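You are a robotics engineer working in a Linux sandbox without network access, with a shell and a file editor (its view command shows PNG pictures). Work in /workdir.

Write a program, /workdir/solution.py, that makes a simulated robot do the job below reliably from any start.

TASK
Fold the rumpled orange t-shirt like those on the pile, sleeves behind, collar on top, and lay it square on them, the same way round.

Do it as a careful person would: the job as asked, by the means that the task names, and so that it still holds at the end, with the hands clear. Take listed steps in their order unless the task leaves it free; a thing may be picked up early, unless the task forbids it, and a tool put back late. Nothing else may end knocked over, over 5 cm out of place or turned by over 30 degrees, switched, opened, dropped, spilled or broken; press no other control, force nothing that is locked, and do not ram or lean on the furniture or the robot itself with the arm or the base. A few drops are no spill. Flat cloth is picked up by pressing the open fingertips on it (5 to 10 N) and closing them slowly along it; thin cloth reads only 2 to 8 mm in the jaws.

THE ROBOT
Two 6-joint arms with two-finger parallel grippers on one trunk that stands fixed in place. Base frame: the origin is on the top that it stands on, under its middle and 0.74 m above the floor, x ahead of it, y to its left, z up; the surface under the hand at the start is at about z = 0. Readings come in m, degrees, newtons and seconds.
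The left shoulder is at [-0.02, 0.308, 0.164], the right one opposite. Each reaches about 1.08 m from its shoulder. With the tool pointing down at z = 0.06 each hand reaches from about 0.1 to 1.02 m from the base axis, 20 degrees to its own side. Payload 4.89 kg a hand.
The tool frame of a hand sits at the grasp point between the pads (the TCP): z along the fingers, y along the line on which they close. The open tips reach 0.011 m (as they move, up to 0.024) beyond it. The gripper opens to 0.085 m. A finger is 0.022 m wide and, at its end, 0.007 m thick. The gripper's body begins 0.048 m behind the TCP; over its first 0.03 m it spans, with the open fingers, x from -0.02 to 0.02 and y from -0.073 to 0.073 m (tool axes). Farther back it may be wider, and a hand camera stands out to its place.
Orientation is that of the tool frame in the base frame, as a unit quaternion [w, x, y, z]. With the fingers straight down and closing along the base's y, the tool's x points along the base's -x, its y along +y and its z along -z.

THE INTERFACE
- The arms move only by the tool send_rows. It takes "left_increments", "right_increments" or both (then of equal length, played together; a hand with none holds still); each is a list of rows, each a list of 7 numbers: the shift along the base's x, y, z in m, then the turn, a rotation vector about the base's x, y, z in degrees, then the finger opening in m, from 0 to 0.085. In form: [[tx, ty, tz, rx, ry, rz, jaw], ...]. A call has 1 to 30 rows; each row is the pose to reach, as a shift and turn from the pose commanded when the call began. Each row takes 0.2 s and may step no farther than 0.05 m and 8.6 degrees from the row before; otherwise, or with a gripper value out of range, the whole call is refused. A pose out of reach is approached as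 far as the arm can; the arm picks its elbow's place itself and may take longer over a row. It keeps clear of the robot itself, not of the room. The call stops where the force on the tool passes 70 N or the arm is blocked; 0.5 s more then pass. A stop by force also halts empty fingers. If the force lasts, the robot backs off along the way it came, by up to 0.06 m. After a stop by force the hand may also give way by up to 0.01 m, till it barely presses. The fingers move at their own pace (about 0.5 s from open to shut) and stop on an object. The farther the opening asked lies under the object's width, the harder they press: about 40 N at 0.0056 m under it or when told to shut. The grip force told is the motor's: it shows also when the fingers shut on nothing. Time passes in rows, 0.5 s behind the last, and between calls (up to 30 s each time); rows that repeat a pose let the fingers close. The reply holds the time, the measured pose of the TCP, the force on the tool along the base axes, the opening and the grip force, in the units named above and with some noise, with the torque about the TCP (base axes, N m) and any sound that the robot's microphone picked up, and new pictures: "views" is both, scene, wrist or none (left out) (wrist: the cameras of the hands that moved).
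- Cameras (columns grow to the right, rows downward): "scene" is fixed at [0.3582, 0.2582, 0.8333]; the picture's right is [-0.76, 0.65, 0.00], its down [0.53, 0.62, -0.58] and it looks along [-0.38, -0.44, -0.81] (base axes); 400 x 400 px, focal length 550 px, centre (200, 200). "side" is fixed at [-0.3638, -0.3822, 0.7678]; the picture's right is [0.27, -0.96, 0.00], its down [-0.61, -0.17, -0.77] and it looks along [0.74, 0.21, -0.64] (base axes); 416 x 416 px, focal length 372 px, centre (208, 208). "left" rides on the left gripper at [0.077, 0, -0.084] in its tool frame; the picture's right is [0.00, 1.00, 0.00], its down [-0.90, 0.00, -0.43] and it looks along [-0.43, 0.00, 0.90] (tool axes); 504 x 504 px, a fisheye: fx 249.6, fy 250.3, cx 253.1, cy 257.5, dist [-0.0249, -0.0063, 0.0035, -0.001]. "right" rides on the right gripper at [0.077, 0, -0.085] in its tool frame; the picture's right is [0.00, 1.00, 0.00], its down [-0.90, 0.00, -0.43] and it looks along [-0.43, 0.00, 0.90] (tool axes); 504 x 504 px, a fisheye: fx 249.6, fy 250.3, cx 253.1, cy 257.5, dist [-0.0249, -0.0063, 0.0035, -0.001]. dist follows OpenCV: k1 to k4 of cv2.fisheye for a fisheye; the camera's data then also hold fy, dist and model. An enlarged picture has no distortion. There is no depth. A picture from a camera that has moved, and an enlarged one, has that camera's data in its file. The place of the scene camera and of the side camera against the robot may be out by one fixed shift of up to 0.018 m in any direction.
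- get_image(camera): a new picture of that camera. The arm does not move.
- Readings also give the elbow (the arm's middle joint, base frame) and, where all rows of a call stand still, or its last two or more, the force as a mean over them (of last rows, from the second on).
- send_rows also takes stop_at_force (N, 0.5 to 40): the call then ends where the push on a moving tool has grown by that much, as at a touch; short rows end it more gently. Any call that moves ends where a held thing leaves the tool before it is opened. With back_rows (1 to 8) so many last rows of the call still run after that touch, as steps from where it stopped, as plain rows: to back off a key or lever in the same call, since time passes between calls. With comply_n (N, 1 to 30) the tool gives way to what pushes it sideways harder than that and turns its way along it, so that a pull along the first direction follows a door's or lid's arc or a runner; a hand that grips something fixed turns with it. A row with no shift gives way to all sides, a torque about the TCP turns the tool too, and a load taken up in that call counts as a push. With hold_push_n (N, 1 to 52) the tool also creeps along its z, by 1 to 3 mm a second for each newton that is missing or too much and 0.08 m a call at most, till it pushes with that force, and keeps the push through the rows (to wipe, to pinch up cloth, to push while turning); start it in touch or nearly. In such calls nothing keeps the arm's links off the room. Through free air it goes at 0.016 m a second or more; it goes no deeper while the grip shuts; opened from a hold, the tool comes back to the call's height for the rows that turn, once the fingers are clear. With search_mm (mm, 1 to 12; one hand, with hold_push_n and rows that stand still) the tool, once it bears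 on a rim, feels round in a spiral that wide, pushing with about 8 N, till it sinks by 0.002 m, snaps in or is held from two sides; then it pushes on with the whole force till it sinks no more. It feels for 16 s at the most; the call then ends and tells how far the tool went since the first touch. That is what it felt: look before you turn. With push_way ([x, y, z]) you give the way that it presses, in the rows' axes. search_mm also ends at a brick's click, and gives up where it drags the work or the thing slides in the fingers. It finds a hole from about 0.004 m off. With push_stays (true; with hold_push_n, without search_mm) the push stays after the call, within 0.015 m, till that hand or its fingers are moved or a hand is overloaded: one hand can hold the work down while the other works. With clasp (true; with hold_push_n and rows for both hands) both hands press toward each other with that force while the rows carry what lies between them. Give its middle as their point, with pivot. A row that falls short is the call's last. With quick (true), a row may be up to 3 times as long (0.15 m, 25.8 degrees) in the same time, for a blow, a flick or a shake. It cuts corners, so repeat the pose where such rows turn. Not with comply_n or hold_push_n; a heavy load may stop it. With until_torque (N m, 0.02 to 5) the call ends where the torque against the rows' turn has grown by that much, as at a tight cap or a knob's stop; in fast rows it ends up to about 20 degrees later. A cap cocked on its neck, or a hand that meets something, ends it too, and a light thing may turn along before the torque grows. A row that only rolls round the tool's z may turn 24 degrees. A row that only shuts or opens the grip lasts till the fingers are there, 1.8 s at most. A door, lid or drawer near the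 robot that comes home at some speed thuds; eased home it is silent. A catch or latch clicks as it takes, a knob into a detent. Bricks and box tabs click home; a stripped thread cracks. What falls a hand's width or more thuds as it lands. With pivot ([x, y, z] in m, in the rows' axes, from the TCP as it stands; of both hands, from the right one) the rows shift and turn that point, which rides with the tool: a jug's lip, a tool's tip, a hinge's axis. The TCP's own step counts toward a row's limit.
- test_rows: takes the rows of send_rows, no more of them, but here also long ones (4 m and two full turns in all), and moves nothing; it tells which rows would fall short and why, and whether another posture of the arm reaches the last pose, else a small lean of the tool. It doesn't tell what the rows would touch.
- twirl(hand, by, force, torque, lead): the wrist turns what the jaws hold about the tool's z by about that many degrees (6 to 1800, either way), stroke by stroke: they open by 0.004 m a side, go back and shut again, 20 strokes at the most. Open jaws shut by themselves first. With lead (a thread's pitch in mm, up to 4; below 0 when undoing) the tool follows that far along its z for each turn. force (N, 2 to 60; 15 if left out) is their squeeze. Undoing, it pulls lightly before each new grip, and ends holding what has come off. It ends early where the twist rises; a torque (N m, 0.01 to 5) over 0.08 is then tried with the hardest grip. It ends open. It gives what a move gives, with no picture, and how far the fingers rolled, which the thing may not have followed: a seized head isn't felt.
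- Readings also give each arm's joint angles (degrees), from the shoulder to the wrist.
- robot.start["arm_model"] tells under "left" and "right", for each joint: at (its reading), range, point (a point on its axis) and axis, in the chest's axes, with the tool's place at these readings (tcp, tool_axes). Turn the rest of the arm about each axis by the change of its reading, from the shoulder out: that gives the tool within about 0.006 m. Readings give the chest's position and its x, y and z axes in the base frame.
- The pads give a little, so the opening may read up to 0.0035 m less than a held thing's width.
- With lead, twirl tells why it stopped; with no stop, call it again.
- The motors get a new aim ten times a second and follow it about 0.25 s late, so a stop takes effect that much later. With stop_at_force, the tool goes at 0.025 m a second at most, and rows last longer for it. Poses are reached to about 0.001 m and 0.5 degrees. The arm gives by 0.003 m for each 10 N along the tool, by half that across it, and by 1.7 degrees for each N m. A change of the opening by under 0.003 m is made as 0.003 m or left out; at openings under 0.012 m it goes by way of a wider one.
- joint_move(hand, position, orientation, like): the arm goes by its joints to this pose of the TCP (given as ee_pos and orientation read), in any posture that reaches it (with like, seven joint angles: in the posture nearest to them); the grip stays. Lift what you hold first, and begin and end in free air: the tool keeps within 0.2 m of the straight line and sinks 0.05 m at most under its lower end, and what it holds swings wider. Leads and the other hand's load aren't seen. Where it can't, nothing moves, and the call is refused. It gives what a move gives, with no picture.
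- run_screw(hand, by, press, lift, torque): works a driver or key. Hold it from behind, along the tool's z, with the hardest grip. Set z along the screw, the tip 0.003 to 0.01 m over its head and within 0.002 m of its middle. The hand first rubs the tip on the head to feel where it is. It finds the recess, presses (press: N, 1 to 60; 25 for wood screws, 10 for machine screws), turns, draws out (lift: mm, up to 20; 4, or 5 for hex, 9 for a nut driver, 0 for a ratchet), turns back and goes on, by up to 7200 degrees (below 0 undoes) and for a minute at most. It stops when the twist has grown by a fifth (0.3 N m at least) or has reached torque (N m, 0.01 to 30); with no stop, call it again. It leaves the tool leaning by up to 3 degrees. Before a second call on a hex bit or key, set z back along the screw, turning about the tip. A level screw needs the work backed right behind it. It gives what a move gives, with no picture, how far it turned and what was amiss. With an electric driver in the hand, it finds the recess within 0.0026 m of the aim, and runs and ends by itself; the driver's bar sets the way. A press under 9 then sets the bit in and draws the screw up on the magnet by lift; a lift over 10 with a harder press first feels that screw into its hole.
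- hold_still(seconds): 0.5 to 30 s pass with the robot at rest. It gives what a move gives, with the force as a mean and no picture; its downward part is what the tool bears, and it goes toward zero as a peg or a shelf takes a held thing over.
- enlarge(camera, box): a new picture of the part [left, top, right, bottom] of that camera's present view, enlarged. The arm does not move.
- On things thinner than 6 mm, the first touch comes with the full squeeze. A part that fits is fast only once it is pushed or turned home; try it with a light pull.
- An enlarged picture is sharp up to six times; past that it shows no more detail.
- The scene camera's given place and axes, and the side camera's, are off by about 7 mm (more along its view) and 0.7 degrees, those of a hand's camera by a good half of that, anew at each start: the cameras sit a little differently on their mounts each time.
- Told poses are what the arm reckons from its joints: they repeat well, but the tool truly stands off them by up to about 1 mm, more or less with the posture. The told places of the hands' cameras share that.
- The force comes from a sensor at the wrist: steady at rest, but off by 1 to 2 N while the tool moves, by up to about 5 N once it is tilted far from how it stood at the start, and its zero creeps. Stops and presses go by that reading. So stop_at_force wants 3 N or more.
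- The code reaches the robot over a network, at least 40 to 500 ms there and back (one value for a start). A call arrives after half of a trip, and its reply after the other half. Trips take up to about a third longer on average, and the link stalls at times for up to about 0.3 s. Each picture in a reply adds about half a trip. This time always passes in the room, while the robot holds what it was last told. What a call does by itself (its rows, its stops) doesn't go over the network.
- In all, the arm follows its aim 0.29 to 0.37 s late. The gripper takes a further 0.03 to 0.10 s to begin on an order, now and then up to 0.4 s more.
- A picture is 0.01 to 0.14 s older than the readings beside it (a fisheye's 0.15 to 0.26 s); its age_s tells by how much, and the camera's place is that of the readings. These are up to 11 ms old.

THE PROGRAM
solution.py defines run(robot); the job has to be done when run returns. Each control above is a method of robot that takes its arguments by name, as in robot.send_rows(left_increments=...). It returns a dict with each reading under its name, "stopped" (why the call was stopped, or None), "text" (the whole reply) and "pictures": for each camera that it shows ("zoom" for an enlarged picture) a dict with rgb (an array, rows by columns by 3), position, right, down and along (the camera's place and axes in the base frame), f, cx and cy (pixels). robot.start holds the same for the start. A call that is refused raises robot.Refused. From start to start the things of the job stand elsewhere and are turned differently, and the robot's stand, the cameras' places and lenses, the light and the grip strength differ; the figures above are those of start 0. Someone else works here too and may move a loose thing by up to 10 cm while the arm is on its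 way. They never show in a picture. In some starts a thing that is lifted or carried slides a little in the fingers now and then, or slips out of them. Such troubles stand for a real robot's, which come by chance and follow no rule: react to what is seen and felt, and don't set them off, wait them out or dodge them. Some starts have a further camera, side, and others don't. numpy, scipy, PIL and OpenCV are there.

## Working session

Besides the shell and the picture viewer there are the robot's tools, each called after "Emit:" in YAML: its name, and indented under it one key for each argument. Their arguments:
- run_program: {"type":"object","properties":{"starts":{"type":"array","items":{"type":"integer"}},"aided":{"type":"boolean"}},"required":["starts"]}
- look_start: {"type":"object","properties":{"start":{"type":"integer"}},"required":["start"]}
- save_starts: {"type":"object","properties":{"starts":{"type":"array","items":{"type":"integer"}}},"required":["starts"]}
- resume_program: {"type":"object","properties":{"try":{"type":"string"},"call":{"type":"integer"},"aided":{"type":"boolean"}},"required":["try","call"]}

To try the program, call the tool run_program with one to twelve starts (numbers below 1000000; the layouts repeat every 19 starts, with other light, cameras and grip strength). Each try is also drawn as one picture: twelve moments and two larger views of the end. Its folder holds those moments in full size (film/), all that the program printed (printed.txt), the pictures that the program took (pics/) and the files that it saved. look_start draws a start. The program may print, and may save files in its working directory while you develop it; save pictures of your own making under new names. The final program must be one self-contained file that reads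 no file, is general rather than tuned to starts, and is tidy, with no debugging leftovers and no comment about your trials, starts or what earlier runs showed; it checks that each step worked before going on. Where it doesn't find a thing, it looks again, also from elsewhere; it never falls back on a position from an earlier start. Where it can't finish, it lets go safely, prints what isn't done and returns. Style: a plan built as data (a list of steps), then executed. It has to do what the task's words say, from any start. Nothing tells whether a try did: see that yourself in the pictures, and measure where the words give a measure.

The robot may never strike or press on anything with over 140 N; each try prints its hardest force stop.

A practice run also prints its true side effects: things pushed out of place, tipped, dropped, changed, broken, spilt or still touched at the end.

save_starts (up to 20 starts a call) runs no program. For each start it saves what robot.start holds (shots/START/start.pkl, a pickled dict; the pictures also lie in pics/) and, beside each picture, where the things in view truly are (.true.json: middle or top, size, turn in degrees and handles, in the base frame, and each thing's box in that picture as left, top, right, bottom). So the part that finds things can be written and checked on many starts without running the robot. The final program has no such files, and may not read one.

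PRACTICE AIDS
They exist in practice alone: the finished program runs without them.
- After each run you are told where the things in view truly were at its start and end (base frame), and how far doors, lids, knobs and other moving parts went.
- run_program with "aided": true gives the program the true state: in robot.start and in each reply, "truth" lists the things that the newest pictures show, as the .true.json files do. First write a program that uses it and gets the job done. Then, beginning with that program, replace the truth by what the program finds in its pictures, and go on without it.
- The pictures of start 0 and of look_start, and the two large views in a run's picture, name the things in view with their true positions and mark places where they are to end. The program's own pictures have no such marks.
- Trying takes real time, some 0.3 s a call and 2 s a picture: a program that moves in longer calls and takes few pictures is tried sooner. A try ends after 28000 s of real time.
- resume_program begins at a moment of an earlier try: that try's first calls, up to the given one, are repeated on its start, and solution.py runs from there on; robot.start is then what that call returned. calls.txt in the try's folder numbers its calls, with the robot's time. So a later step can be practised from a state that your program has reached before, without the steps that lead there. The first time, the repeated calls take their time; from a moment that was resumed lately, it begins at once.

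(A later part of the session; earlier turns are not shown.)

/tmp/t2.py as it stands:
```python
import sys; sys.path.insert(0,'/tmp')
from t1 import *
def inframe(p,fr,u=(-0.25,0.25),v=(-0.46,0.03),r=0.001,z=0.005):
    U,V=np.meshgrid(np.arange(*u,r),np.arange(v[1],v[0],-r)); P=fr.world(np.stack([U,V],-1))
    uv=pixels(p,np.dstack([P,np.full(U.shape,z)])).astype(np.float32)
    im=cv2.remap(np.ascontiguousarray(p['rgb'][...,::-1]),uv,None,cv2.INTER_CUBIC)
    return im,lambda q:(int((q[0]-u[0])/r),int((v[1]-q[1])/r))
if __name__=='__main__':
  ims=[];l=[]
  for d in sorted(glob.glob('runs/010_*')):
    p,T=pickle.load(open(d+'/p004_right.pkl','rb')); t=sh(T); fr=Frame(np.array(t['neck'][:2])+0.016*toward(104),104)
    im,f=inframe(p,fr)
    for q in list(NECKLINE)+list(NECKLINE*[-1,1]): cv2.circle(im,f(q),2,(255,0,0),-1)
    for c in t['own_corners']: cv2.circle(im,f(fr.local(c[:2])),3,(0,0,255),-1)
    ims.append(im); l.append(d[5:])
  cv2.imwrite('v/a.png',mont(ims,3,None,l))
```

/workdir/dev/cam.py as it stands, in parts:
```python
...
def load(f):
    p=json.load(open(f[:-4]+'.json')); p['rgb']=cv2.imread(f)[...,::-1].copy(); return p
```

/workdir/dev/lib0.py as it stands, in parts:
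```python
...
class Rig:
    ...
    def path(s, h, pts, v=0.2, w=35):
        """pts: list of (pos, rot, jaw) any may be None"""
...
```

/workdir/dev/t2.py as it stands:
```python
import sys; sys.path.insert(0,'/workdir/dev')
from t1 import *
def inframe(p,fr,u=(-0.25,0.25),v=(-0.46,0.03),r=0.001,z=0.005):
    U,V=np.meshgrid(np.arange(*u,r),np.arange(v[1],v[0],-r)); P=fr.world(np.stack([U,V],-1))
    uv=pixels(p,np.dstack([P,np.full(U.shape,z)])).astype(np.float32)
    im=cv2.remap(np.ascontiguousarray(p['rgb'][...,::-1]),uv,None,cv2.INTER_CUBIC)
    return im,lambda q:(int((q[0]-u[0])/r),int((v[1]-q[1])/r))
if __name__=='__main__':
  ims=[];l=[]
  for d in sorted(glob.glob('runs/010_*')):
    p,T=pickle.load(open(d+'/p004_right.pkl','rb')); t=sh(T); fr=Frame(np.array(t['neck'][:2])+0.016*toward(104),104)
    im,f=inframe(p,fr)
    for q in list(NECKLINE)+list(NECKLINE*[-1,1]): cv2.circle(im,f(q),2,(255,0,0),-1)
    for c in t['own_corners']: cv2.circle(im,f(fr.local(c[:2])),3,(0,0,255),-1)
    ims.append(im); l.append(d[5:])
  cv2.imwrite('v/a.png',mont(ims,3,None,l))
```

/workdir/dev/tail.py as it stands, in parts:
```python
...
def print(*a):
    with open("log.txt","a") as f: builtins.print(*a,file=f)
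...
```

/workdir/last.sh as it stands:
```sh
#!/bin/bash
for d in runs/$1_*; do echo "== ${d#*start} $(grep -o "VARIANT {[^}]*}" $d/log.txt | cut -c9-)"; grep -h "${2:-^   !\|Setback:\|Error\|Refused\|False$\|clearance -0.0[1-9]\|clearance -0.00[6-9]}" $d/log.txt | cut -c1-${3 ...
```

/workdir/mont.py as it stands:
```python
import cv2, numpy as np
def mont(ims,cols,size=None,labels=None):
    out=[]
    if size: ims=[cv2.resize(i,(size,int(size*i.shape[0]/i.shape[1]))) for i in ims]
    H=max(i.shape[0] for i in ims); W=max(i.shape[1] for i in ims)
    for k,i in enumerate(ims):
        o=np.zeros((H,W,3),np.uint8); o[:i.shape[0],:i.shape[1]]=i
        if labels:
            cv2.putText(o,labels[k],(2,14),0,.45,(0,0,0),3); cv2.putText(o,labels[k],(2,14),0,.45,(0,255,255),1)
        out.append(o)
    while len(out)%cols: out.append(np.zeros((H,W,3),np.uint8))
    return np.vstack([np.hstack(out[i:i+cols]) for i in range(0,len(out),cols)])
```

Emit:
run_program:
  starts: [114,115,116,117,118,119,120,121,122,123,124,125]

```text
start 114: the program ran to its end; ended at 237 s after 96 calls; force stops 0; side effects: none; picture: runs/029_start114/film.png
truly, at the start (base frame, m): orange t-shirt middle [0.213, -0.163, 0.026], its own corners (two of the hem, then the upper outer ends) [[0.222, -0.146, 0.001], [0.16, -0.173, 0.001], [0.122, -0.189, 0.005], [0.295, -0.107, 0.001]], the middle of its top edge [0.099, -0.148, 0.001], 24% lying open; yellow plug middle [0.164, 0.022, 0.008], turned -90.0 degrees
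truly, at the end (base frame, m): orange t-shirt middle [0.112, -0.687, 0.078], its own corners (two of the hem, then the upper outer ends) [[0.199, -0.672, 0.066], [0.137, -0.777, 0.084], [0.168, -0.743, 0.078], [0.132, -0.668, 0.077]], the middle of its top edge [0.223, -0.719, 0.064], 26% lying open; folded orange t-shirt middle [0.121, -0.687, 0.052], turned -107.0 degrees; folded orange t-shirt middle [0.13, -0.694, 0.031], turned -105.0 degrees; folded orange t-shirt middle [0.127, -0.693, 0.01], turned -105.0 degrees; yellow plug middle [0.164, 0.13, 0.008], turned -90.0 degrees; white plug middle [0.167, 0.174, 0.008], turned -90.0 degrees; yellow plug middle [0.164, 0.022, 0.008], turned -90.0 degrees; wiring chart middle [0.497, 0.38, 0.133], turned -90.0 degrees; yellow lead middle [0.13, 0.076, 0.003]; white plug middle [0.167, 0.282, 0.008], turned -90.0 degrees; white lead middle [0.13, 0.229, 0.003]

start 115: the program ran to its end; ended at 241 s after 97 calls; force stops 0; side effects: none; picture: runs/029_start115/film.png
truly, at the start (base frame, m): orange t-shirt middle [0.15, -0.148, 0.026], its own corners (two of the hem, then the upper outer ends) [[0.162, -0.133, 0.001], [0.096, -0.146, 0.001], [0.055, -0.154, 0.005], [0.241, -0.11, 0.001]], the middle of its top edge [0.041, -0.109, 0.001], 24% lying open; folded orange t-shirt middle [0.153, -0.624, 0.052], turned -79.0 degrees; folded orange t-shirt middle [0.165, -0.619, 0.031], turned -78.0 degrees; folded orange t-shirt middle [0.158, -0.615, 0.01], turned -80.0 degrees; yellow plug middle [0.164, 0.022, 0.008], turned -90.0 degrees
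truly, at the end (base frame, m): orange t-shirt middle [0.145, -0.633, 0.078], its own corners (two of the hem, then the upper outer ends) [[0.216, -0.579, 0.071], [0.229, -0.661, 0.067], [0.198, -0.66, 0.082], [0.151, -0.591, 0.076]], the middle of its top edge [0.252, -0.609, 0.064], 27% lying open; folded orange t-shirt middle [0.154, -0.633, 0.052], turned -78.0 degrees; folded orange t-shirt middle [0.166, -0.626, 0.031], turned -78.0 degrees; folded orange t-shirt middle [0.163, -0.626, 0.01], turned -78.0 degrees; yellow plug middle [0.164, 0.13, 0.008], turned -90.0 degrees; white plug middle [0.166, 0.174, 0.008], turned -90.0 degrees; yellow plug middle [0.164, 0.022, 0.008], turned -90.0 degrees; yellow lead middle [0.13, 0.076, 0.003]; wiring chart middle [0.497, 0.38, 0.133], turned -90.0 degrees; white plug middle [0.166, 0.282, 0.008], turned -90.0 degrees; white lead middle [0.13, 0.229, 0.003]

start 116: the program ran to its end; ended at 279 s after 107 calls; force stops 0; side effects: none; picture: runs/029_start116/film.png
truly, at the start (base frame, m): orange t-shirt middle [0.255, -0.073, 0.026], its own corners (two of the hem, then the upper outer ends) [[0.261, -0.056, 0.001], [0.204, -0.091, 0.001], [0.169, -0.113, 0.005], [0.327, -0.006, 0.001]], the middle of its top edge [0.14, -0.076, 0.001], 24% lying open; folded orange t-shirt middle [0.147, -0.652, 0.052], turned -75.0 degrees; folded orange t-shirt middle [0.158, -0.648, 0.031], turned -74.0 degrees; folded orange t-shirt middle [0.151, -0.643, 0.01], turned -77.0 degrees
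truly, at the end (base frame, m): orange t-shirt middle [0.134, -0.648, 0.076], its own corners (two of the hem, then the upper outer ends) [[0.207, -0.577, 0.078], [0.231, -0.649, 0.068], [0.177, -0.692, 0.072], [0.135, -0.627, 0.08]], the middle of its top edge [0.238, -0.61, 0.064], 27% lying open; folded orange t-shirt middle [0.148, -0.648, 0.052], turned -74.0 degrees; yellow plug middle [0.214, 0.072, 0.008], turned -90.0 degrees; yellow plug middle [0.214, 0.18, 0.008], turned -90.0 degrees; folded orange t-shirt middle [0.159, -0.644, 0.031], turned -73.0 degrees; white plug middle [0.216, 0.224, 0.008], turned -90.0 degrees; folded orange t-shirt middle [0.155, -0.641, 0.01], turned -74.0 degrees; yellow lead middle [0.18, 0.126, 0.003]; white lead middle [0.18, 0.279, 0.003]; white plug middle [0.216, 0.332, 0.008], turned -90.0 degrees; wiring chart middle [0.547, 0.43, 0.133], turned -90.0 degrees

start 117: the program ran to its end; ended at 249 s after 98 calls; force stops 0; side effects: none; picture: runs/029_start117/film.png
truly, at the start (base frame, m): orange t-shirt middle [0.122, -0.167, 0.026], its own corners (two of the hem, then the upper outer ends) [[0.125, -0.148, 0.001], [0.076, -0.193, 0.001], [0.045, -0.222, 0.005], [0.18, -0.087, 0.001]], the middle of its top edge [0.01, -0.191, 0.001], 24% lying open; wiring chart middle [0.497, 0.33, 0.133], turned -90.0 degrees; folded orange t-shirt middle [0.17, -0.738, 0.052], turned -104.0 degrees; folded orange t-shirt middle [0.179, -0.748, 0.031], turned -103.0 degrees; yellow plug middle [0.164, -0.028, 0.008], turned -90.0 degrees; yellow plug middle [0.164, 0.08, 0.008], turned -90.0 degrees; folded orange t-shirt middle [0.174, -0.739, 0.01], turned -105.0 degrees; white plug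 middle [0.167, 0.124, 0.008], turned -90.0 degrees; yellow lead middle [0.13, 0.026, 0.003]
truly, at the end (base frame, m): orange t-shirt middle [0.165, -0.742, 0.077], its own corners (two of the hem, then the upper outer ends) [[0.222, -0.731, 0.075], [0.204, -0.772, 0.073], [0.219, -0.808, 0.063], [0.196, -0.76, 0.079]], the middle of its top edge [0.287, -0.764, 0.056], 28% lying open; folded orange t-shirt middle [0.17, -0.742, 0.052], turned -103.0 degrees; folded orange t-shirt middle [0.179, -0.749, 0.031], turned -103.0 degrees; folded orange t-shirt middle [0.176, -0.749, 0.01], turned -103.0 degrees; wiring chart middle [0.497, 0.33, 0.133], turned -90.0 degrees; white plug middle [0.167, 0.124, 0.008], turned -90.0 degrees; yellow plug middle [0.164, 0.08, 0.008], turned -90.0 degrees; white plug middle [0.167, 0.232, 0.008], turned -90.0 degrees; white lead middle [0.13, 0.179, 0.003]; yellow plug middle [0.164, -0.028, 0.008], turned -90.0 degrees; yellow lead middle [0.13, 0.026, 0.003]

start 118: the program ran to its end; ended at 258 s after 96 calls; force stops 0; side effects: none; picture: runs/029_start118/film.png
truly, at the start (base frame, m): orange t-shirt middle [0.215, -0.12, 0.026], its own corners (two of the hem, then the upper outer ends) [[0.223, -0.103, 0.001], [0.164, -0.135, 0.001], [0.127, -0.155, 0.005], [0.292, -0.057, 0.001]], the middle of its top edge [0.1, -0.116, 0.001], 24% lying open; yellow plug middle [0.164, 0.022, 0.008], turned -90.0 degrees; folded orange t-shirt middle [0.109, -0.682, 0.052], turned -88.0 degrees; folded orange t-shirt middle [0.122, -0.682, 0.031], turned -87.0 degrees; yellow plug middle [0.164, 0.13, 0.008], turned -90.0 degrees; yellow lead middle [0.13, 0.076, 0.003]
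truly, at the end (base frame, m): orange t-shirt middle [0.103, -0.694, 0.077], its own corners (two of the hem, then the upper outer ends) [[0.182, -0.671, 0.069], [0.155, -0.766, 0.075], [0.144, -0.741, 0.079], [0.132, -0.662, 0.081]], the middle of its top edge [0.218, -0.703, 0.064], 26% lying open; folded orange t-shirt middle [0.109, -0.691, 0.052], turned -90.0 degrees; folded orange t-shirt middle [0.122, -0.691, 0.031], turned -89.0 degrees; yellow plug middle [0.164, 0.13, 0.008], turned -90.0 degrees; folded orange t-shirt middle [0.118, -0.69, 0.01], turned -90.0 degrees; white plug middle [0.167, 0.174, 0.008], turned -90.0 degrees; yellow plug middle [0.164, 0.022, 0.008], turned -90.0 degrees; yellow lead middle [0.13, 0.076, 0.003]; wiring chart middle [0.497, 0.38, 0.133], turned -90.0 degrees; white plug middle [0.167, 0.282, 0.008], turned -90.0 degrees; white lead middle [0.13, 0.229, 0.003]

start 119: the program ran to its end; ended at 229 s after 97 calls; force stops 0; side effects: none; picture: runs/029_start119/film.png
truly, at the start (base frame, m): orange t-shirt middle [0.124, -0.205, 0.026], its own corners (two of the hem, then the upper outer ends) [[0.137, -0.191, 0.001], [0.07, -0.2, 0.001], [0.029, -0.205, 0.005], [0.217, -0.173, 0.001]], the middle of its top edge [0.018, -0.16, 0.001], 24% lying open; folded orange t-shirt middle [0.098, -0.648, 0.052], turned -104.0 degrees; folded orange t-shirt middle [0.106, -0.658, 0.031], turned -103.0 degrees; yellow plug middle [0.164, 0.022, 0.008], turned -90.0 degrees; folded orange t-shirt middle [0.102, -0.649, 0.01], turned -106.0 degrees
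truly, at the end (base frame, m): orange t-shirt middle [0.087, -0.654, 0.079], its own corners (two of the hem, then the upper outer ends) [[0.174, -0.643, 0.066], [0.132, -0.718, 0.074], [0.112, -0.682, 0.074], [0.089, -0.637, 0.084]], the middle of its top edge [0.197, -0.691, 0.064], 26% lying open; folded orange t-shirt middle [0.1, -0.653, 0.052], turned -104.0 degrees; yellow plug middle [0.164, 0.13, 0.008], turned -90.0 degrees; folded orange t-shirt middle [0.109, -0.661, 0.031], turned -103.0 degrees; white plug middle [0.166, 0.174, 0.008], turned -90.0 degrees; yellow plug middle [0.164, 0.022, 0.008], turned -90.0 degrees; folded orange t-shirt middle [0.104, -0.659, 0.01], turned -103.0 degrees; wiring chart middle [0.497, 0.38, 0.133], turned -90.0 degrees; yellow lead middle [0.13, 0.076, 0.003]; white plug middle [0.166, 0.282, 0.008], turned -90.0 degrees; white lead middle [0.13, 0.229, 0.003]

start 120: the program ran to its end; ended at 261 s after 95 calls; force stops 0; side effects: none; picture: runs/029_start120/film.png
truly, at the start (base frame, m): orange t-shirt middle [0.264, -0.112, 0.026], its own corners (two of the hem, then the upper outer ends) [[0.265, -0.093, 0.001], [0.221, -0.143, 0.001], [0.193, -0.175, 0.005], [0.314, -0.027, 0.001]], the middle of its top edge [0.154, -0.147, 0.001], 24% lying open; yellow plug middle [0.214, 0.072, 0.008], turned -90.0 degrees; folded orange t-shirt middle [0.121, -0.662, 0.052], turned -83.0 degrees; folded orange t-shirt middle [0.133, -0.657, 0.031], turned -82.0 degrees; yellow lead middle [0.18, 0.126, 0.003]; yellow plug middle [0.214, 0.18, 0.008], turned -90.0 degrees
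truly, at the end (base frame, m): orange t-shirt middle [0.107, -0.674, 0.078], its own corners (two of the hem, then the upper outer ends) [[0.164, -0.638, 0.068], [0.153, -0.706, 0.069], [0.165, -0.715, 0.063], [0.122, -0.679, 0.086]], the middle of its top edge [0.229, -0.664, 0.064], 27% lying open; yellow plug middle [0.214, 0.072, 0.008], turned -90.0 degrees; yellow plug middle [0.214, 0.18, 0.008], turned -90.0 degrees; folded orange t-shirt middle [0.121, -0.669, 0.052], turned -84.0 degrees; white plug middle [0.216, 0.224, 0.008], turned -90.0 degrees; folded orange t-shirt middle [0.134, -0.664, 0.031], turned -83.0 degrees; yellow lead middle [0.18, 0.126, 0.003]; folded orange t-shirt middle [0.13, -0.663, 0.01], turned -84.0 degrees; white lead middle [0.18, 0.279, 0.003]; white plug middle [0.216, 0.332, 0.008], turned -90.0 degrees; wiring chart middle [0.547, 0.43, 0.133], turned -90.0 degrees

start 121: the program ran to its end; ended at 231 s after 99 calls; force stops 0; side effects: none; picture: runs/029_start121/film.png
truly, at the start (base frame, m): orange t-shirt middle [0.217, -0.18, 0.026], its own corners (two of the hem, then the upper outer ends) [[0.227, -0.164, 0.001], [0.164, -0.186, 0.001], [0.124, -0.2, 0.005], [0.302, -0.13, 0.001]], the middle of its top edge [0.104, -0.158, 0.001], 23% lying open; yellow plug middle [0.164, 0.022, 0.008], turned -90.0 degrees
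truly, at the end (base frame, m): orange t-shirt middle [0.05, -0.629, 0.077], its own corners (two of the hem, then the upper outer ends) [[0.101, -0.609, 0.067], [0.067, -0.683, 0.089], [0.114, -0.661, 0.063], [0.082, -0.627, 0.089]], the middle of its top edge [0.175, -0.603, 0.063], 29% lying open; yellow plug middle [0.164, 0.13, 0.008], turned -90.0 degrees; white plug middle [0.166, 0.174, 0.008], turned -90.0 degrees; yellow plug middle [0.164, 0.022, 0.008], turned -90.0 degrees; yellow lead middle [0.13, 0.076, 0.003]; folded orange t-shirt middle [0.061, -0.636, 0.052], turned -89.0 degrees; wiring chart middle [0.497, 0.38, 0.133], turned -90.0 degrees; folded orange t-shirt middle [0.074, -0.634, 0.031], turned -88.0 degrees; white plug middle [0.166, 0.282, 0.008], turned -90.0 degrees; white lead middle [0.13, 0.229, 0.003]; folded orange t-shirt middle [0.071, -0.633, 0.01], turned -88.0 degrees

start 122: the program ran to its end; ended at 225 s after 97 calls; force stops 0; side effects: none; picture: runs/029_start122/film.png
truly, at the start (base frame, m): orange t-shirt middle [0.249, -0.133, 0.026], its own corners (two of the hem, then the upper outer ends) [[0.262, -0.12, 0.001], [0.195, -0.127, 0.001], [0.154, -0.132, 0.005], [0.343, -0.103, 0.001]], the middle of its top edge [0.144, -0.086, 0.001], 24% lying open; folded orange t-shirt middle [0.169, -0.613, 0.052], turned -80.0 degrees; folded orange t-shirt middle [0.182, -0.608, 0.031], turned -79.0 degrees; folded orange t-shirt middle [0.175, -0.604, 0.01], turned -81.0 degrees; yellow plug middle [0.214, 0.072, 0.008], turned -90.0 degrees; yellow lead middle [0.18, 0.126, 0.003]; yellow plug middle [0.214, 0.18, 0.008], turned -90.0 degrees
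truly, at the end (base frame, m): orange t-shirt middle [0.159, -0.631, 0.076], its own corners (two of the hem, then the upper outer ends) [[0.239, -0.546, 0.068], [0.26, -0.678, 0.068], [0.2, -0.663, 0.071], [0.154, -0.593, 0.07]], the middle of its top edge [0.27, -0.622, 0.064], 29% lying open; folded orange t-shirt middle [0.169, -0.623, 0.052], turned -79.0 degrees; folded orange t-shirt middle [0.181, -0.614, 0.031], turned -79.0 degrees; yellow plug middle [0.214, 0.072, 0.008], turned -90.0 degrees; yellow plug middle [0.214, 0.18, 0.008], turned -90.0 degrees; white plug middle [0.216, 0.224, 0.008], turned -90.0 degrees; folded orange t-shirt middle [0.178, -0.613, 0.01], turned -80.0 degrees; yellow lead middle [0.18, 0.126, 0.003]; white lead middle [0.18, 0.279, 0.003]; white plug middle [0.216, 0.332, 0.008], turned -90.0 degrees; wiring chart middle [0.547, 0.43, 0.133], turned -90.0 degrees

start 123: the program ran to its end; ended at 271 s after 100 calls; force stops 0; side effects: none; picture: runs/029_start123/film.png
truly, at the start (base frame, m): orange t-shirt middle [0.103, -0.155, 0.026], its own corners (two of the hem, then the upper outer ends) [[0.109, -0.137, 0.001], [0.052, -0.174, 0.001], [0.017, -0.197, 0.005], [0.173, -0.086, 0.001]], the middle of its top edge [-0.012, -0.16, 0.001], 24% lying open; wiring chart middle [0.497, 0.33, 0.133], turned -90.0 degrees; folded orange t-shirt middle [0.116, -0.72, 0.052], turned -80.0 degrees; yellow plug middle [0.164, -0.028, 0.008], turned -90.0 degrees; folded orange t-shirt middle [0.128, -0.715, 0.031], turned -79.0 degrees; yellow plug middle [0.164, 0.08, 0.008], turned -90.0 degrees
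truly, at the end (base frame, m): orange t-shirt middle [0.113, -0.728, 0.078], its own corners (two of the hem, then the upper outer ends) [[0.175, -0.669, 0.07], [0.189, -0.742, 0.075], [0.185, -0.775, 0.077], [0.126, -0.698, 0.071]], the middle of its top edge [0.23, -0.724, 0.064], 27% lying open; folded orange t-shirt middle [0.119, -0.727, 0.052], turned -81.0 degrees; folded orange t-shirt middle [0.131, -0.721, 0.031], turned -80.0 degrees; folded orange t-shirt middle [0.128, -0.719, 0.01], turned -80.0 degrees; wiring chart middle [0.497, 0.33, 0.133], turned -90.0 degrees; white plug middle [0.167, 0.124, 0.008], turned -90.0 degrees; yellow plug middle [0.164, 0.08, 0.008], turned -90.0 degrees; white plug middle [0.167, 0.232, 0.008], turned -90.0 degrees; white lead middle [0.13, 0.179, 0.003]; yellow plug middle [0.164, -0.028, 0.008], turned -90.0 degrees; yellow lead middle [0.13, 0.026, 0.003]

start 124: the program ran to its end; ended at 251 s after 100 calls; force stops 0; side effects: none; picture: runs/029_start124/film.png
truly, at the start (base frame, m): orange t-shirt middle [0.171, -0.208, 0.026], its own corners (two of the hem, then the upper outer ends) [[0.182, -0.193, 0.001], [0.118, -0.211, 0.001], [0.077, -0.222, 0.005], [0.26, -0.164, 0.001]], the middle of its top edge [0.06, -0.178, 0.001], 24% lying open; yellow plug middle [0.164, 0.022, 0.008], turned -90.0 degrees; folded orange t-shirt middle [0.081, -0.676, 0.052], turned -69.0 degrees; folded orange t-shirt middle [0.092, -0.676, 0.031], turned -68.0 degrees
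truly, at the end (base frame, m): orange t-shirt middle [0.057, -0.659, 0.077], its own corners (two of the hem, then the upper outer ends) [[0.099, -0.576, 0.07], [0.128, -0.655, 0.067], [0.154, -0.68, 0.065], [0.084, -0.656, 0.084]], the middle of its top edge [0.16, -0.599, 0.064], 28% lying open; yellow plug middle [0.164, 0.13, 0.008], turned -90.0 degrees; white plug middle [0.166, 0.174, 0.008], turned -90.0 degrees; yellow plug middle [0.164, 0.022, 0.008], turned -90.0 degrees; folded orange t-shirt middle [0.066, -0.66, 0.052], turned -70.0 degrees; yellow lead middle [0.13, 0.076, 0.003]; folded orange t-shirt middle [0.075, -0.659, 0.031], turned -69.0 degrees; wiring chart middle [0.497, 0.38, 0.133], turned -90.0 degrees; white plug middle [0.166, 0.282, 0.008], turned -90.0 degrees; white lead middle [0.13, 0.229, 0.003]; folded orange t-shirt middle [0.071, -0.656, 0.01], turned -69.0 degrees

start 125: the program ran to its end; ended at 223 s after 97 calls; force stops 0; side effects: none; picture: runs/029_start125/film.png
truly, at the start (base frame, m): orange t-shirt middle [0.182, -0.215, 0.026], its own corners (two of the hem, then the upper outer ends) [[0.188, -0.197, 0.001], [0.131, -0.233, 0.001], [0.096, -0.256, 0.005], [0.253, -0.147, 0.001]], the middle of its top edge [0.067, -0.219, 0.001], 24% lying open; yellow plug middle [0.164, 0.022, 0.008], turned -90.0 degrees; yellow plug middle [0.164, 0.13, 0.008], turned -90.0 degrees; yellow lead middle [0.13, 0.076, 0.003]; white plug middle [0.166, 0.174, 0.008], turned -90.0 degrees
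truly, at the end (base frame, m): orange t-shirt middle [0.046, -0.641, 0.074], its own corners (two of the hem, then the upper outer ends) [[0.095, -0.606, 0.069], [0.101, -0.699, 0.068], [0.103, -0.674, 0.066], [0.084, -0.6, 0.073]], the middle of its top edge [0.177, -0.626, 0.06], 30% lying open; yellow plug middle [0.164, 0.13, 0.008], turned -90.0 degrees; white plug middle [0.166, 0.174, 0.008], turned -90.0 degrees; yellow plug middle [0.164, 0.022, 0.008], turned -90.0 degrees; yellow lead middle [0.13, 0.076, 0.003]; wiring chart middle [0.497, 0.38, 0.133], turned -90.0 degrees; folded orange t-shirt middle [0.059, -0.636, 0.052], turned -83.0 degrees; white plug middle [0.166, 0.282, 0.008], turned -90.0 degrees; folded orange t-shirt middle [0.079, -0.618, 0.031], turned -83.0 degrees; white lead middle [0.13, 0.229, 0.003]; folded orange t-shirt middle [0.094, -0.61, 0.01], turned -95.0 degrees
```

```bash
cd /workdir; ./last.sh 029 '^   !\|Setback:\|Error\|Refused\|False$\|clearance -0.0[1-9]\|Not done\|   top\|   packet\|   home' 130; python3 fin.py 029 1
```

```text
== 114 
   packet [ 0.005 -0.101] -0.2 [0.165 0.215] 0.96
   packet [ 0.005 -0.099] -0.1 [0.165 0.216] 0.96
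   top [-0.091 -0.111] [0.095 0.113] pile [0.088 0.104] print [0.003 0.011]
   home [ 0.004 -0.004] -2
== 115 
   ! right hand out of reach, approached as far as the arm can: row 17 (row 17: the arm would meet the robot's body; short by 0.01
   packet [ 0.004 -0.108] 0.7 [0.183 0.211] 0.95
   packet [ 0.005 -0.106] 0.8 [0.183 0.212] 0.94
   top [-0.097 -0.11 ] [0.098 0.112] pile [0.087 0.104] print [0.    0.006]
   home [ 0.004 -0.003] 0
== 116 
   packet [-0.002 -0.118] 0.1 [0.187 0.216] 0.96
   packet [-0.001 -0.118] 0.3 [0.187 0.215] 0.96
   top [-0.107 -0.116] [0.096 0.109] pile [0.09  0.106] print [-0.009 -0.002]
   home [0.006 0.003] 3
== 117 
   packet [-0.004 -0.082] -4.1 [0.166 0.225] 0.95
   packet [-0.004 -0.081] -4.0 [0.166 0.225] 0.95
   top [-0.092 -0.111] [0.091 0.119] pile [0.087 0.102] print [0.005 0.021]
   home [ 0.002 -0.003] 1
== 118 
   packet [ 0.004 -0.109] 0.9 [0.17  0.215] 0.96
   packet [ 0.004 -0.108] 1.0 [0.17  0.214] 0.96
   top [-0.086 -0.11 ] [0.096 0.114] pile [0.089 0.104] print [0.006 0.012]
   home [ 0.004 -0.008] -1
== 119 
   packet [ 0.003 -0.105] 3.7 [0.177 0.216] 0.95
   packet [ 0.003 -0.102] 3.8 [0.177 0.215] 0.95
   top [-0.084 -0.112] [0.102 0.111] pile [0.088 0.104] print [0.01  0.009]
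   home [ 0.006 -0.004] 0
== 120 
   packet [ 0.007 -0.091] 3.0 [0.169 0.218] 0.96
   packet [ 0.007 -0.091] 2.8 [0.169 0.218] 0.96
   top [-0.084 -0.112] [0.094 0.112] pile [0.086 0.101] print [0.004 0.01 ]
   home [ 0.003 -0.005] -1
== 121 
   packet [ 0.007 -0.091] -8.8 [0.182 0.225] 0.95
   packet [ 0.007 -0.088] -8.9 [0.182 0.227] 0.94
   top [-0.107 -0.113] [0.095 0.119] pile [0.087 0.103] print [-0.007  0.02 ]
   home [ 0.003 -0.013] 0
== 122 
   packet [ 0.001 -0.119] 3.7 [0.193 0.214] 0.96
   packet [ 0.001 -0.117] 3.6 [0.193 0.215] 0.96
   top [-0.099 -0.117] [0.116 0.113] pile [0.09  0.107] print [0.009 0.003]
   home [0.004 0.   ] 0
== 123 
   packet [ 0.    -0.106] -2.9 [0.172 0.214] 0.96
   packet [ 0.001 -0.105] -3.0 [0.172 0.215] 0.96
   top [-0.096 -0.113] [0.092 0.115] pile [0.088 0.105] print [0.003 0.014]
   home [ 0.008 -0.006] 0
== 124 
   packet [ 0.002 -0.098] 3.6 [0.171 0.218] 0.96
   packet [ 0.002 -0.097] 3.6 [0.171 0.218] 0.96
   top [-0.109 -0.114] [0.085 0.122] pile [0.088 0.104] print [0.002 0.015]
   home [-0.013  0.019] -2
== 125 
   clearance -0.017 ['fold_side', 'take_and_lay', 'pinch', 'move_in_turn'] left node 9/9 clutter [ 0.12 -0.21  0.01] -95 [ -3. -32
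   packet [-0.001 -0.101] -2.7 [0.18  0.227] 0.95
   packet [-0.001 -0.097] -2.5 [0.179 0.228] 0.94
   top [-0.088 -0.119] [0.108 0.126] pile [0.089 0.106] print [0.013 0.022]
   home [-0.02   0.022] -16
```

View /workdir/v/a.png

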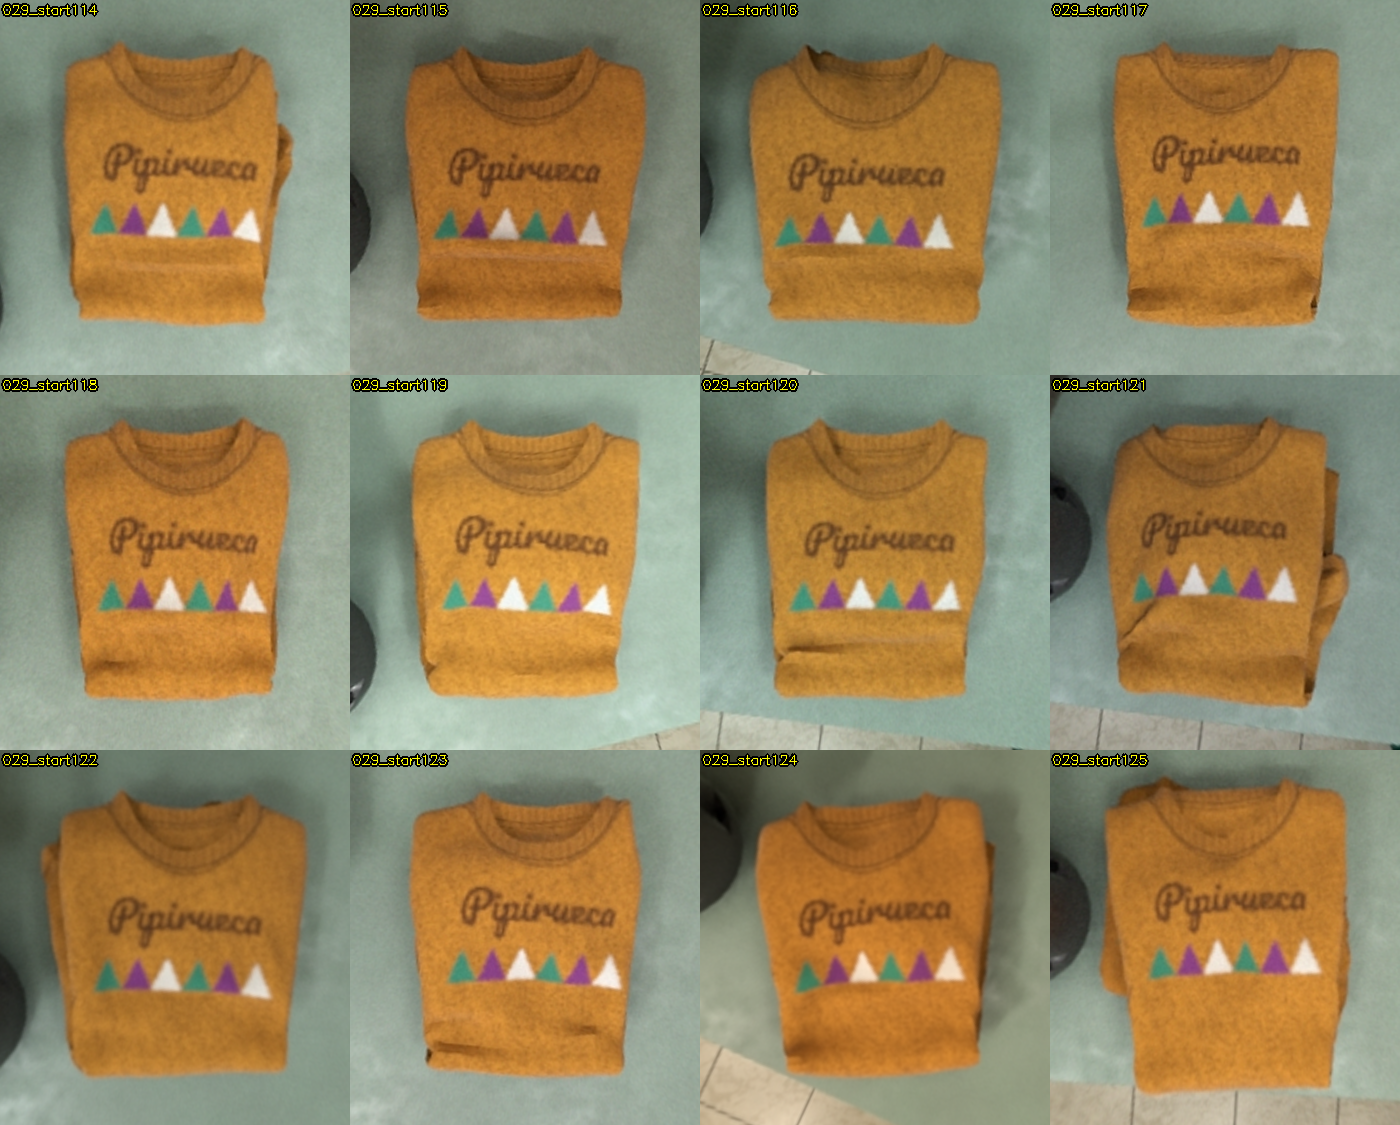

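```bash
cd /workdir; grep -n "STEP\|push\|home\|   top" runs/029_start125/log.txt | tail -20; tail -32 runs/029_start125/log.txt | cut -c1-150; grep "push" runs/029_start124/log.txt; ls runs/029_start125/film
```

```text
11:STEP survey the table and the pile True
13:STEP make room on the table True
41:STEP shake the shirt out True
51:STEP spread it face down True
62:STEP fold the far side in True
75:STEP fold the near side in True
86:STEP fold the hem up True
91:   push 20 off -14 0.335 18.0 0.0 0.0 0.0 0.005
96:   push 110 off -1 0.145 14.0 0.0 0.0 180.0 0.046
103:STEP slide the pile out to both hands True
114:   top [-0.088 -0.119] [0.108 0.126] pile [0.089 0.106] print [0.013 0.022]
115:STEP lay the shirt on the pile True
120:   push -160 off 12 0.329 8.0 3.0 0.03 180.0 0.001
125:   home [-0.02   0.022] -16
126:STEP slide the pile back True
129:STEP take the hands clear True
#78 pic 16 right
#79 t=177.6 real=3 cpu=0.2 n=8 L [0.334, 0.12, 0.323] F[-0.4, -0.3, 0.3] w0.0847 g0.2 R [0.374, -0.118, 0.372] F[0.1, -0.4, 0.0] w0.0851 g0.1 
#80 pic 17 right
   packet [-0.001 -0.097] -2.5 [0.179 0.228] 0.94
STEP slide the pile out to both hands True
MARK 7 call 80
#81 t=183.9 real=13 cpu=0.5 n=25 L [0.388, -0.201, 0.03] F[-1.6, -0.6, 2.2] w0.0503 g0.4 R [0.252, -0.222, 0.032] F[0.1, 0.0, 1.6] w0.05 g0.1 
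#82 t=185.4 real=24 cpu=0.0 n=4 L [0.387, -0.202, 0.027] F[0.5, 0.2, 8.8] w0.0511 g1.2 R [0.252, -0.222, 0.028] F[-0.4, 0.2, 6.2] w0.0503 g0.4 
#83 t=186.9 real=26 cpu=0.0 n=1 L [0.388, -0.202, 0.03] F[-0.7, 2.2, 11.8] w0.0072 g13.9 R [0.253, -0.221, 0.031] F[0.0, 2.7, 12.1] w0.0065 g21.0 
#84 t=194.0 real=98 cpu=0.3 n=30 L [0.435, -0.362, 0.274] F[0.3, 0.7, 0.3] w0.0065 g11.9 R [0.484, -0.49, 0.276] F[0.1, 0.6, 0.4] w0.0055 g21.0 
#85 t=197.7 real=65 cpu=0.0 n=15 L [0.265, -0.443, 0.093] F[0.3, -1.4, 5.0] w0.0065 g12.0 R [0.3, -0.566, 0.101] F[1.4, 0.3, 2.5] w0.0051 g20.6 
#86 t=199.7 real=45 cpu=0.0 n=1 L [0.263, -0.444, 0.095] F[-2.3, -2.1, 7.2] w0.0308 g0.1 R [0.301, -0.567, 0.1] F[-0.3, -0.4, 1.0] w0.03 g0.0 
#87 t=200.8 real=19 cpu=0.0 n=2 L [0.253, -0.446, 0.164] F[-1.9, -0.6, 0.5] w0.0304 g0.0 R [0.293, -0.57, 0.17] F[0.3, 0.0, -0.1] w0.0304 g0.1 
#88 t=205.2 real=7 cpu=0.2 n=17 L [0.335, 0.12, 0.322] F[-0.4, 0.5, -0.5] w0.0851 g0.0 R [0.429, -0.476, 0.302] F[-0.8, -0.3, 0.2] w0.0851 g0.0 
#89 pic 18 right
   top [-0.088 -0.119] [0.108 0.126] pile [0.089 0.106] print [0.013 0.022]
STEP lay the shirt on the pile True
MARK 8 call 89
#90 t=206.3 real=1 cpu=0.1 n=1 L [0.335, 0.12, 0.322] F[-0.6, 0.6, -0.5] w0.0851 g0.0 R [0.428, -0.477, 0.303] F[-0.9, -0.1, 0.0] w0.0851 g0.1 
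#91 pic 19 right
#92 t=207.4 real=2 cpu=0.1 n=1 L [0.335, 0.12, 0.322] F[0.0, 0.6, -0.1] w0.0851 g0.0 
   push -160 off 12 0.329 8.0 3.0 0.03 180.0 0.001
#93 t=215.8 real=112 cpu=1.7 n=30 R [0.218, -0.603, 0.046] F[0.0, 0.3, -1.1] w0.0688 g0.0 
#94 t=216.9 real=1 cpu=0.0 n=2 R [0.218, -0.603, 0.131] F[0.0, -0.3, -0.5] w0.0684 g0.1 
#95 t=218.8 real=3 cpu=0.0 n=5 L [0.334, 0.121, 0.322] F[0.4, 0.4, 1.0] w0.0851 g0.0 R [0.149, -0.649, 0.302] F[0.2, 0.1, -0.7] w0.0851 g0.0 
#96 pic 20 right
   home [-0.02   0.022] -16
STEP slide the pile back True
MARK 9 call 96
#97 t=223.1 real=5 cpu=2.4 n=6 L [0.335, 0.12, 0.322] F[1.1, 0.0, 0.7] w0.0851 g0.0 R [0.375, -0.76, 0.243] F[-0.3, 0.5, 0.2] w0.0851 g0.0 
STEP take the hands clear True
MARK 10 call 97
   push 22 off -7 0.333 14.0 0.0 0.0 0.0 0.011
   push 112 off 0 0.128 14.0 0.0 0.0 180.0 0.046
   push -158 off 15 0.341 8.0 3.0 0.022 180.0 0.006
   push -158 off -21 0.013 14.0 0.0 0.0 180.0 0.016
00_0s.png
01_18s.png
02_33s.png
03_53s.png
04_69s.png
05_84s.png
06_102s.png
07_115s.png
08_138s.png
09_172s.png
10_194s.png
11_223s.png
```

View /workdir/runs/029_start125/film.png

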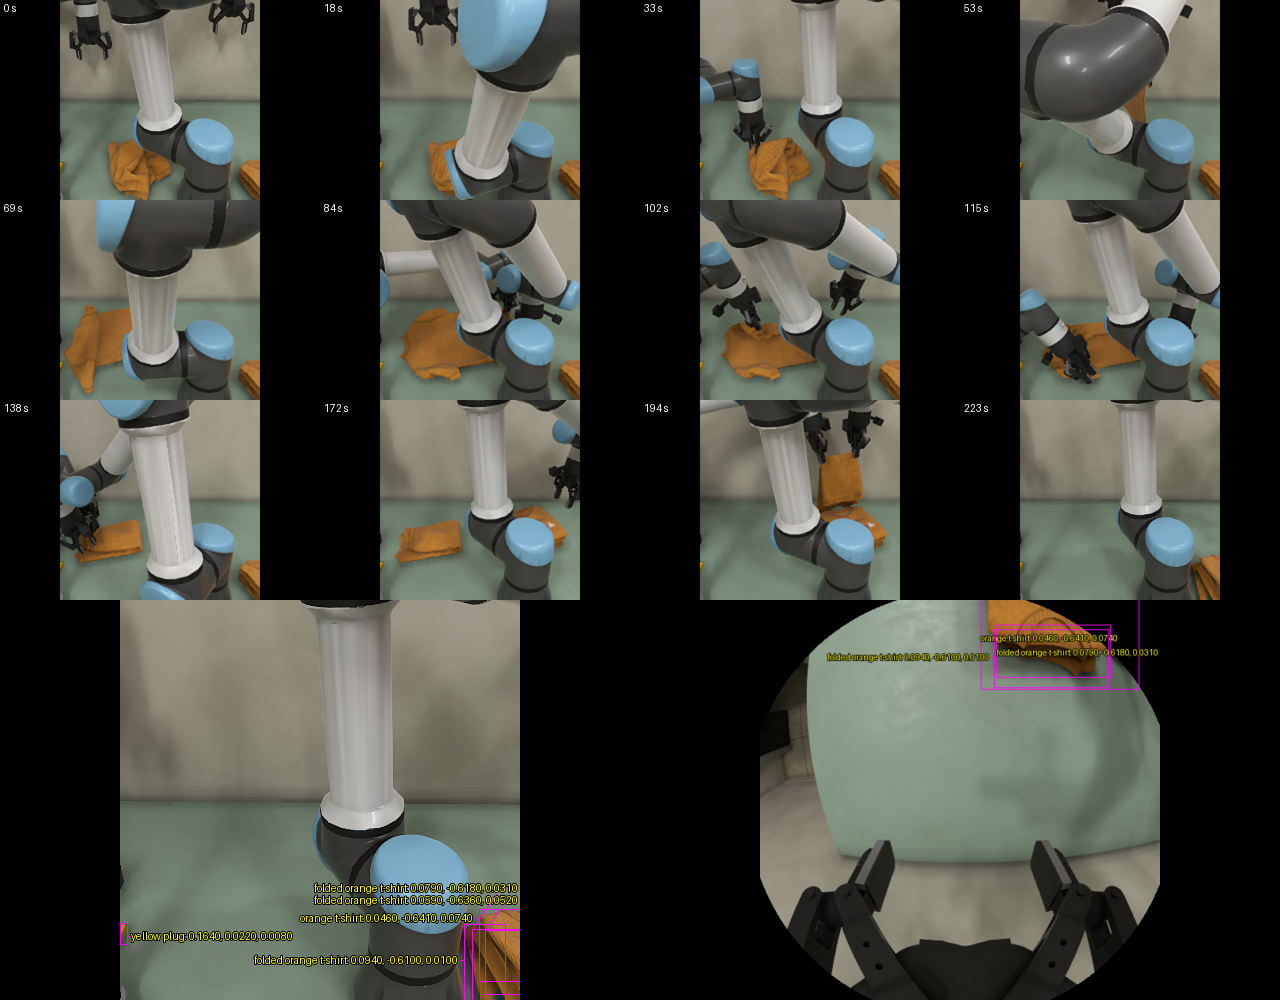

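```bash
cd /workdir; cat pv.py; ls shots | tr '\n' ' '; python3 - <<'E'
import json,glob
for n in range(19):
    seen={}
    for f in glob.glob(f'shots/{n}/pics/*.true.json'):
        T=json.load(open(f)); T=T if isinstance(T,list) else T.get('things',T)
        for t in T:
            if 'folded' in t['name']: seen[round(t['centre'][2],2)]=(t['centre'][:2],t['yaw'])
    print(n,[seen[k] for k in sorted(seen)[::-1]])
E
python3 - <<'E'
import sys; sys.path.insert(0,'/workdir/dev')
from t2 import *
ims=[];l=[]
for k in (2,3,14,15,16,18,20):
    f=glob.glob(f'runs/029_start125/p{k:03d}*')[0]; p,_=pickle.load(open(f,'rb')); ims.append(cv2.cvtColor(p['rgb'],cv2.COLOR_RGB2BGR)); l.append(str(k))
cv2.imwrite('v/a.png',mont(ims,4,None,l))
E
```

```text
"""pv.py RUN N [cols] [size]: the last N pictures of a run"""
import glob,cv2,sys
from mont import mont
fs=sum((sorted(glob.glob(d+'/pics/*.png'))[-int(sys.argv[2]):] for r in sys.argv[1].split(',') for d in sorted(glob.glob(f'runs/{r}*'))),[])
cv2.imwrite('v/a.png',mont([cv2.imread(f) for f in fs],int(sys.argv[3]) if len(sys.argv)>3 else 4,int(sys.argv[4]) if len(sys.argv)>4 else 450,[f[5:8]+f[14:17]+f.split('/')[-1][:-4] for f in fs]))
0 1 10 11 12 13 14 15 16 17 18 2 3 4 5 6 7 8 9 0 []
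1 [([0.153, -0.624], -79.0), ([0.165, -0.619], -78.0), ([0.158, -0.615], -80.0)]
2 []
3 [([0.17, -0.738], -104.0)]
4 [([0.109, -0.682], -88.0), ([0.122, -0.682], -87.0)]
5 [([0.098, -0.648], -104.0), ([0.106, -0.658], -103.0), ([0.102, -0.649], -106.0)]
6 [([0.121, -0.662], -83.0), ([0.133, -0.657], -82.0)]
7 [([0.063, -0.622], -89.0), ([0.076, -0.622], -88.0), ([0.067, -0.619], -90.0)]
8 []
9 []
10 []
11 []
12 []
13 [([0.159, -0.631], -98.0), ([0.169, -0.64], -97.0), ([0.163, -0.636], -100.0)]
14 [([0.143, -0.638], -86.0), ([0.156, -0.635], -85.0), ([0.15, -0.632], -87.0)]
15 [([0.194, -0.648], -69.0), ([0.204, -0.649], -67.0), ([0.197, -0.644], -70.0)]
16 [([0.226, -0.602], -71.0), ([0.237, -0.601], -70.0), ([0.23, -0.596], -73.0)]
17 [([0.157, -0.645], -91.0), ([0.169, -0.647], -90.0), ([0.162, -0.644], -93.0)]
18 [([0.135, -0.694], -81.0), ([0.147, -0.689], -80.0), ([0.14, -0.684], -83.0)]
```

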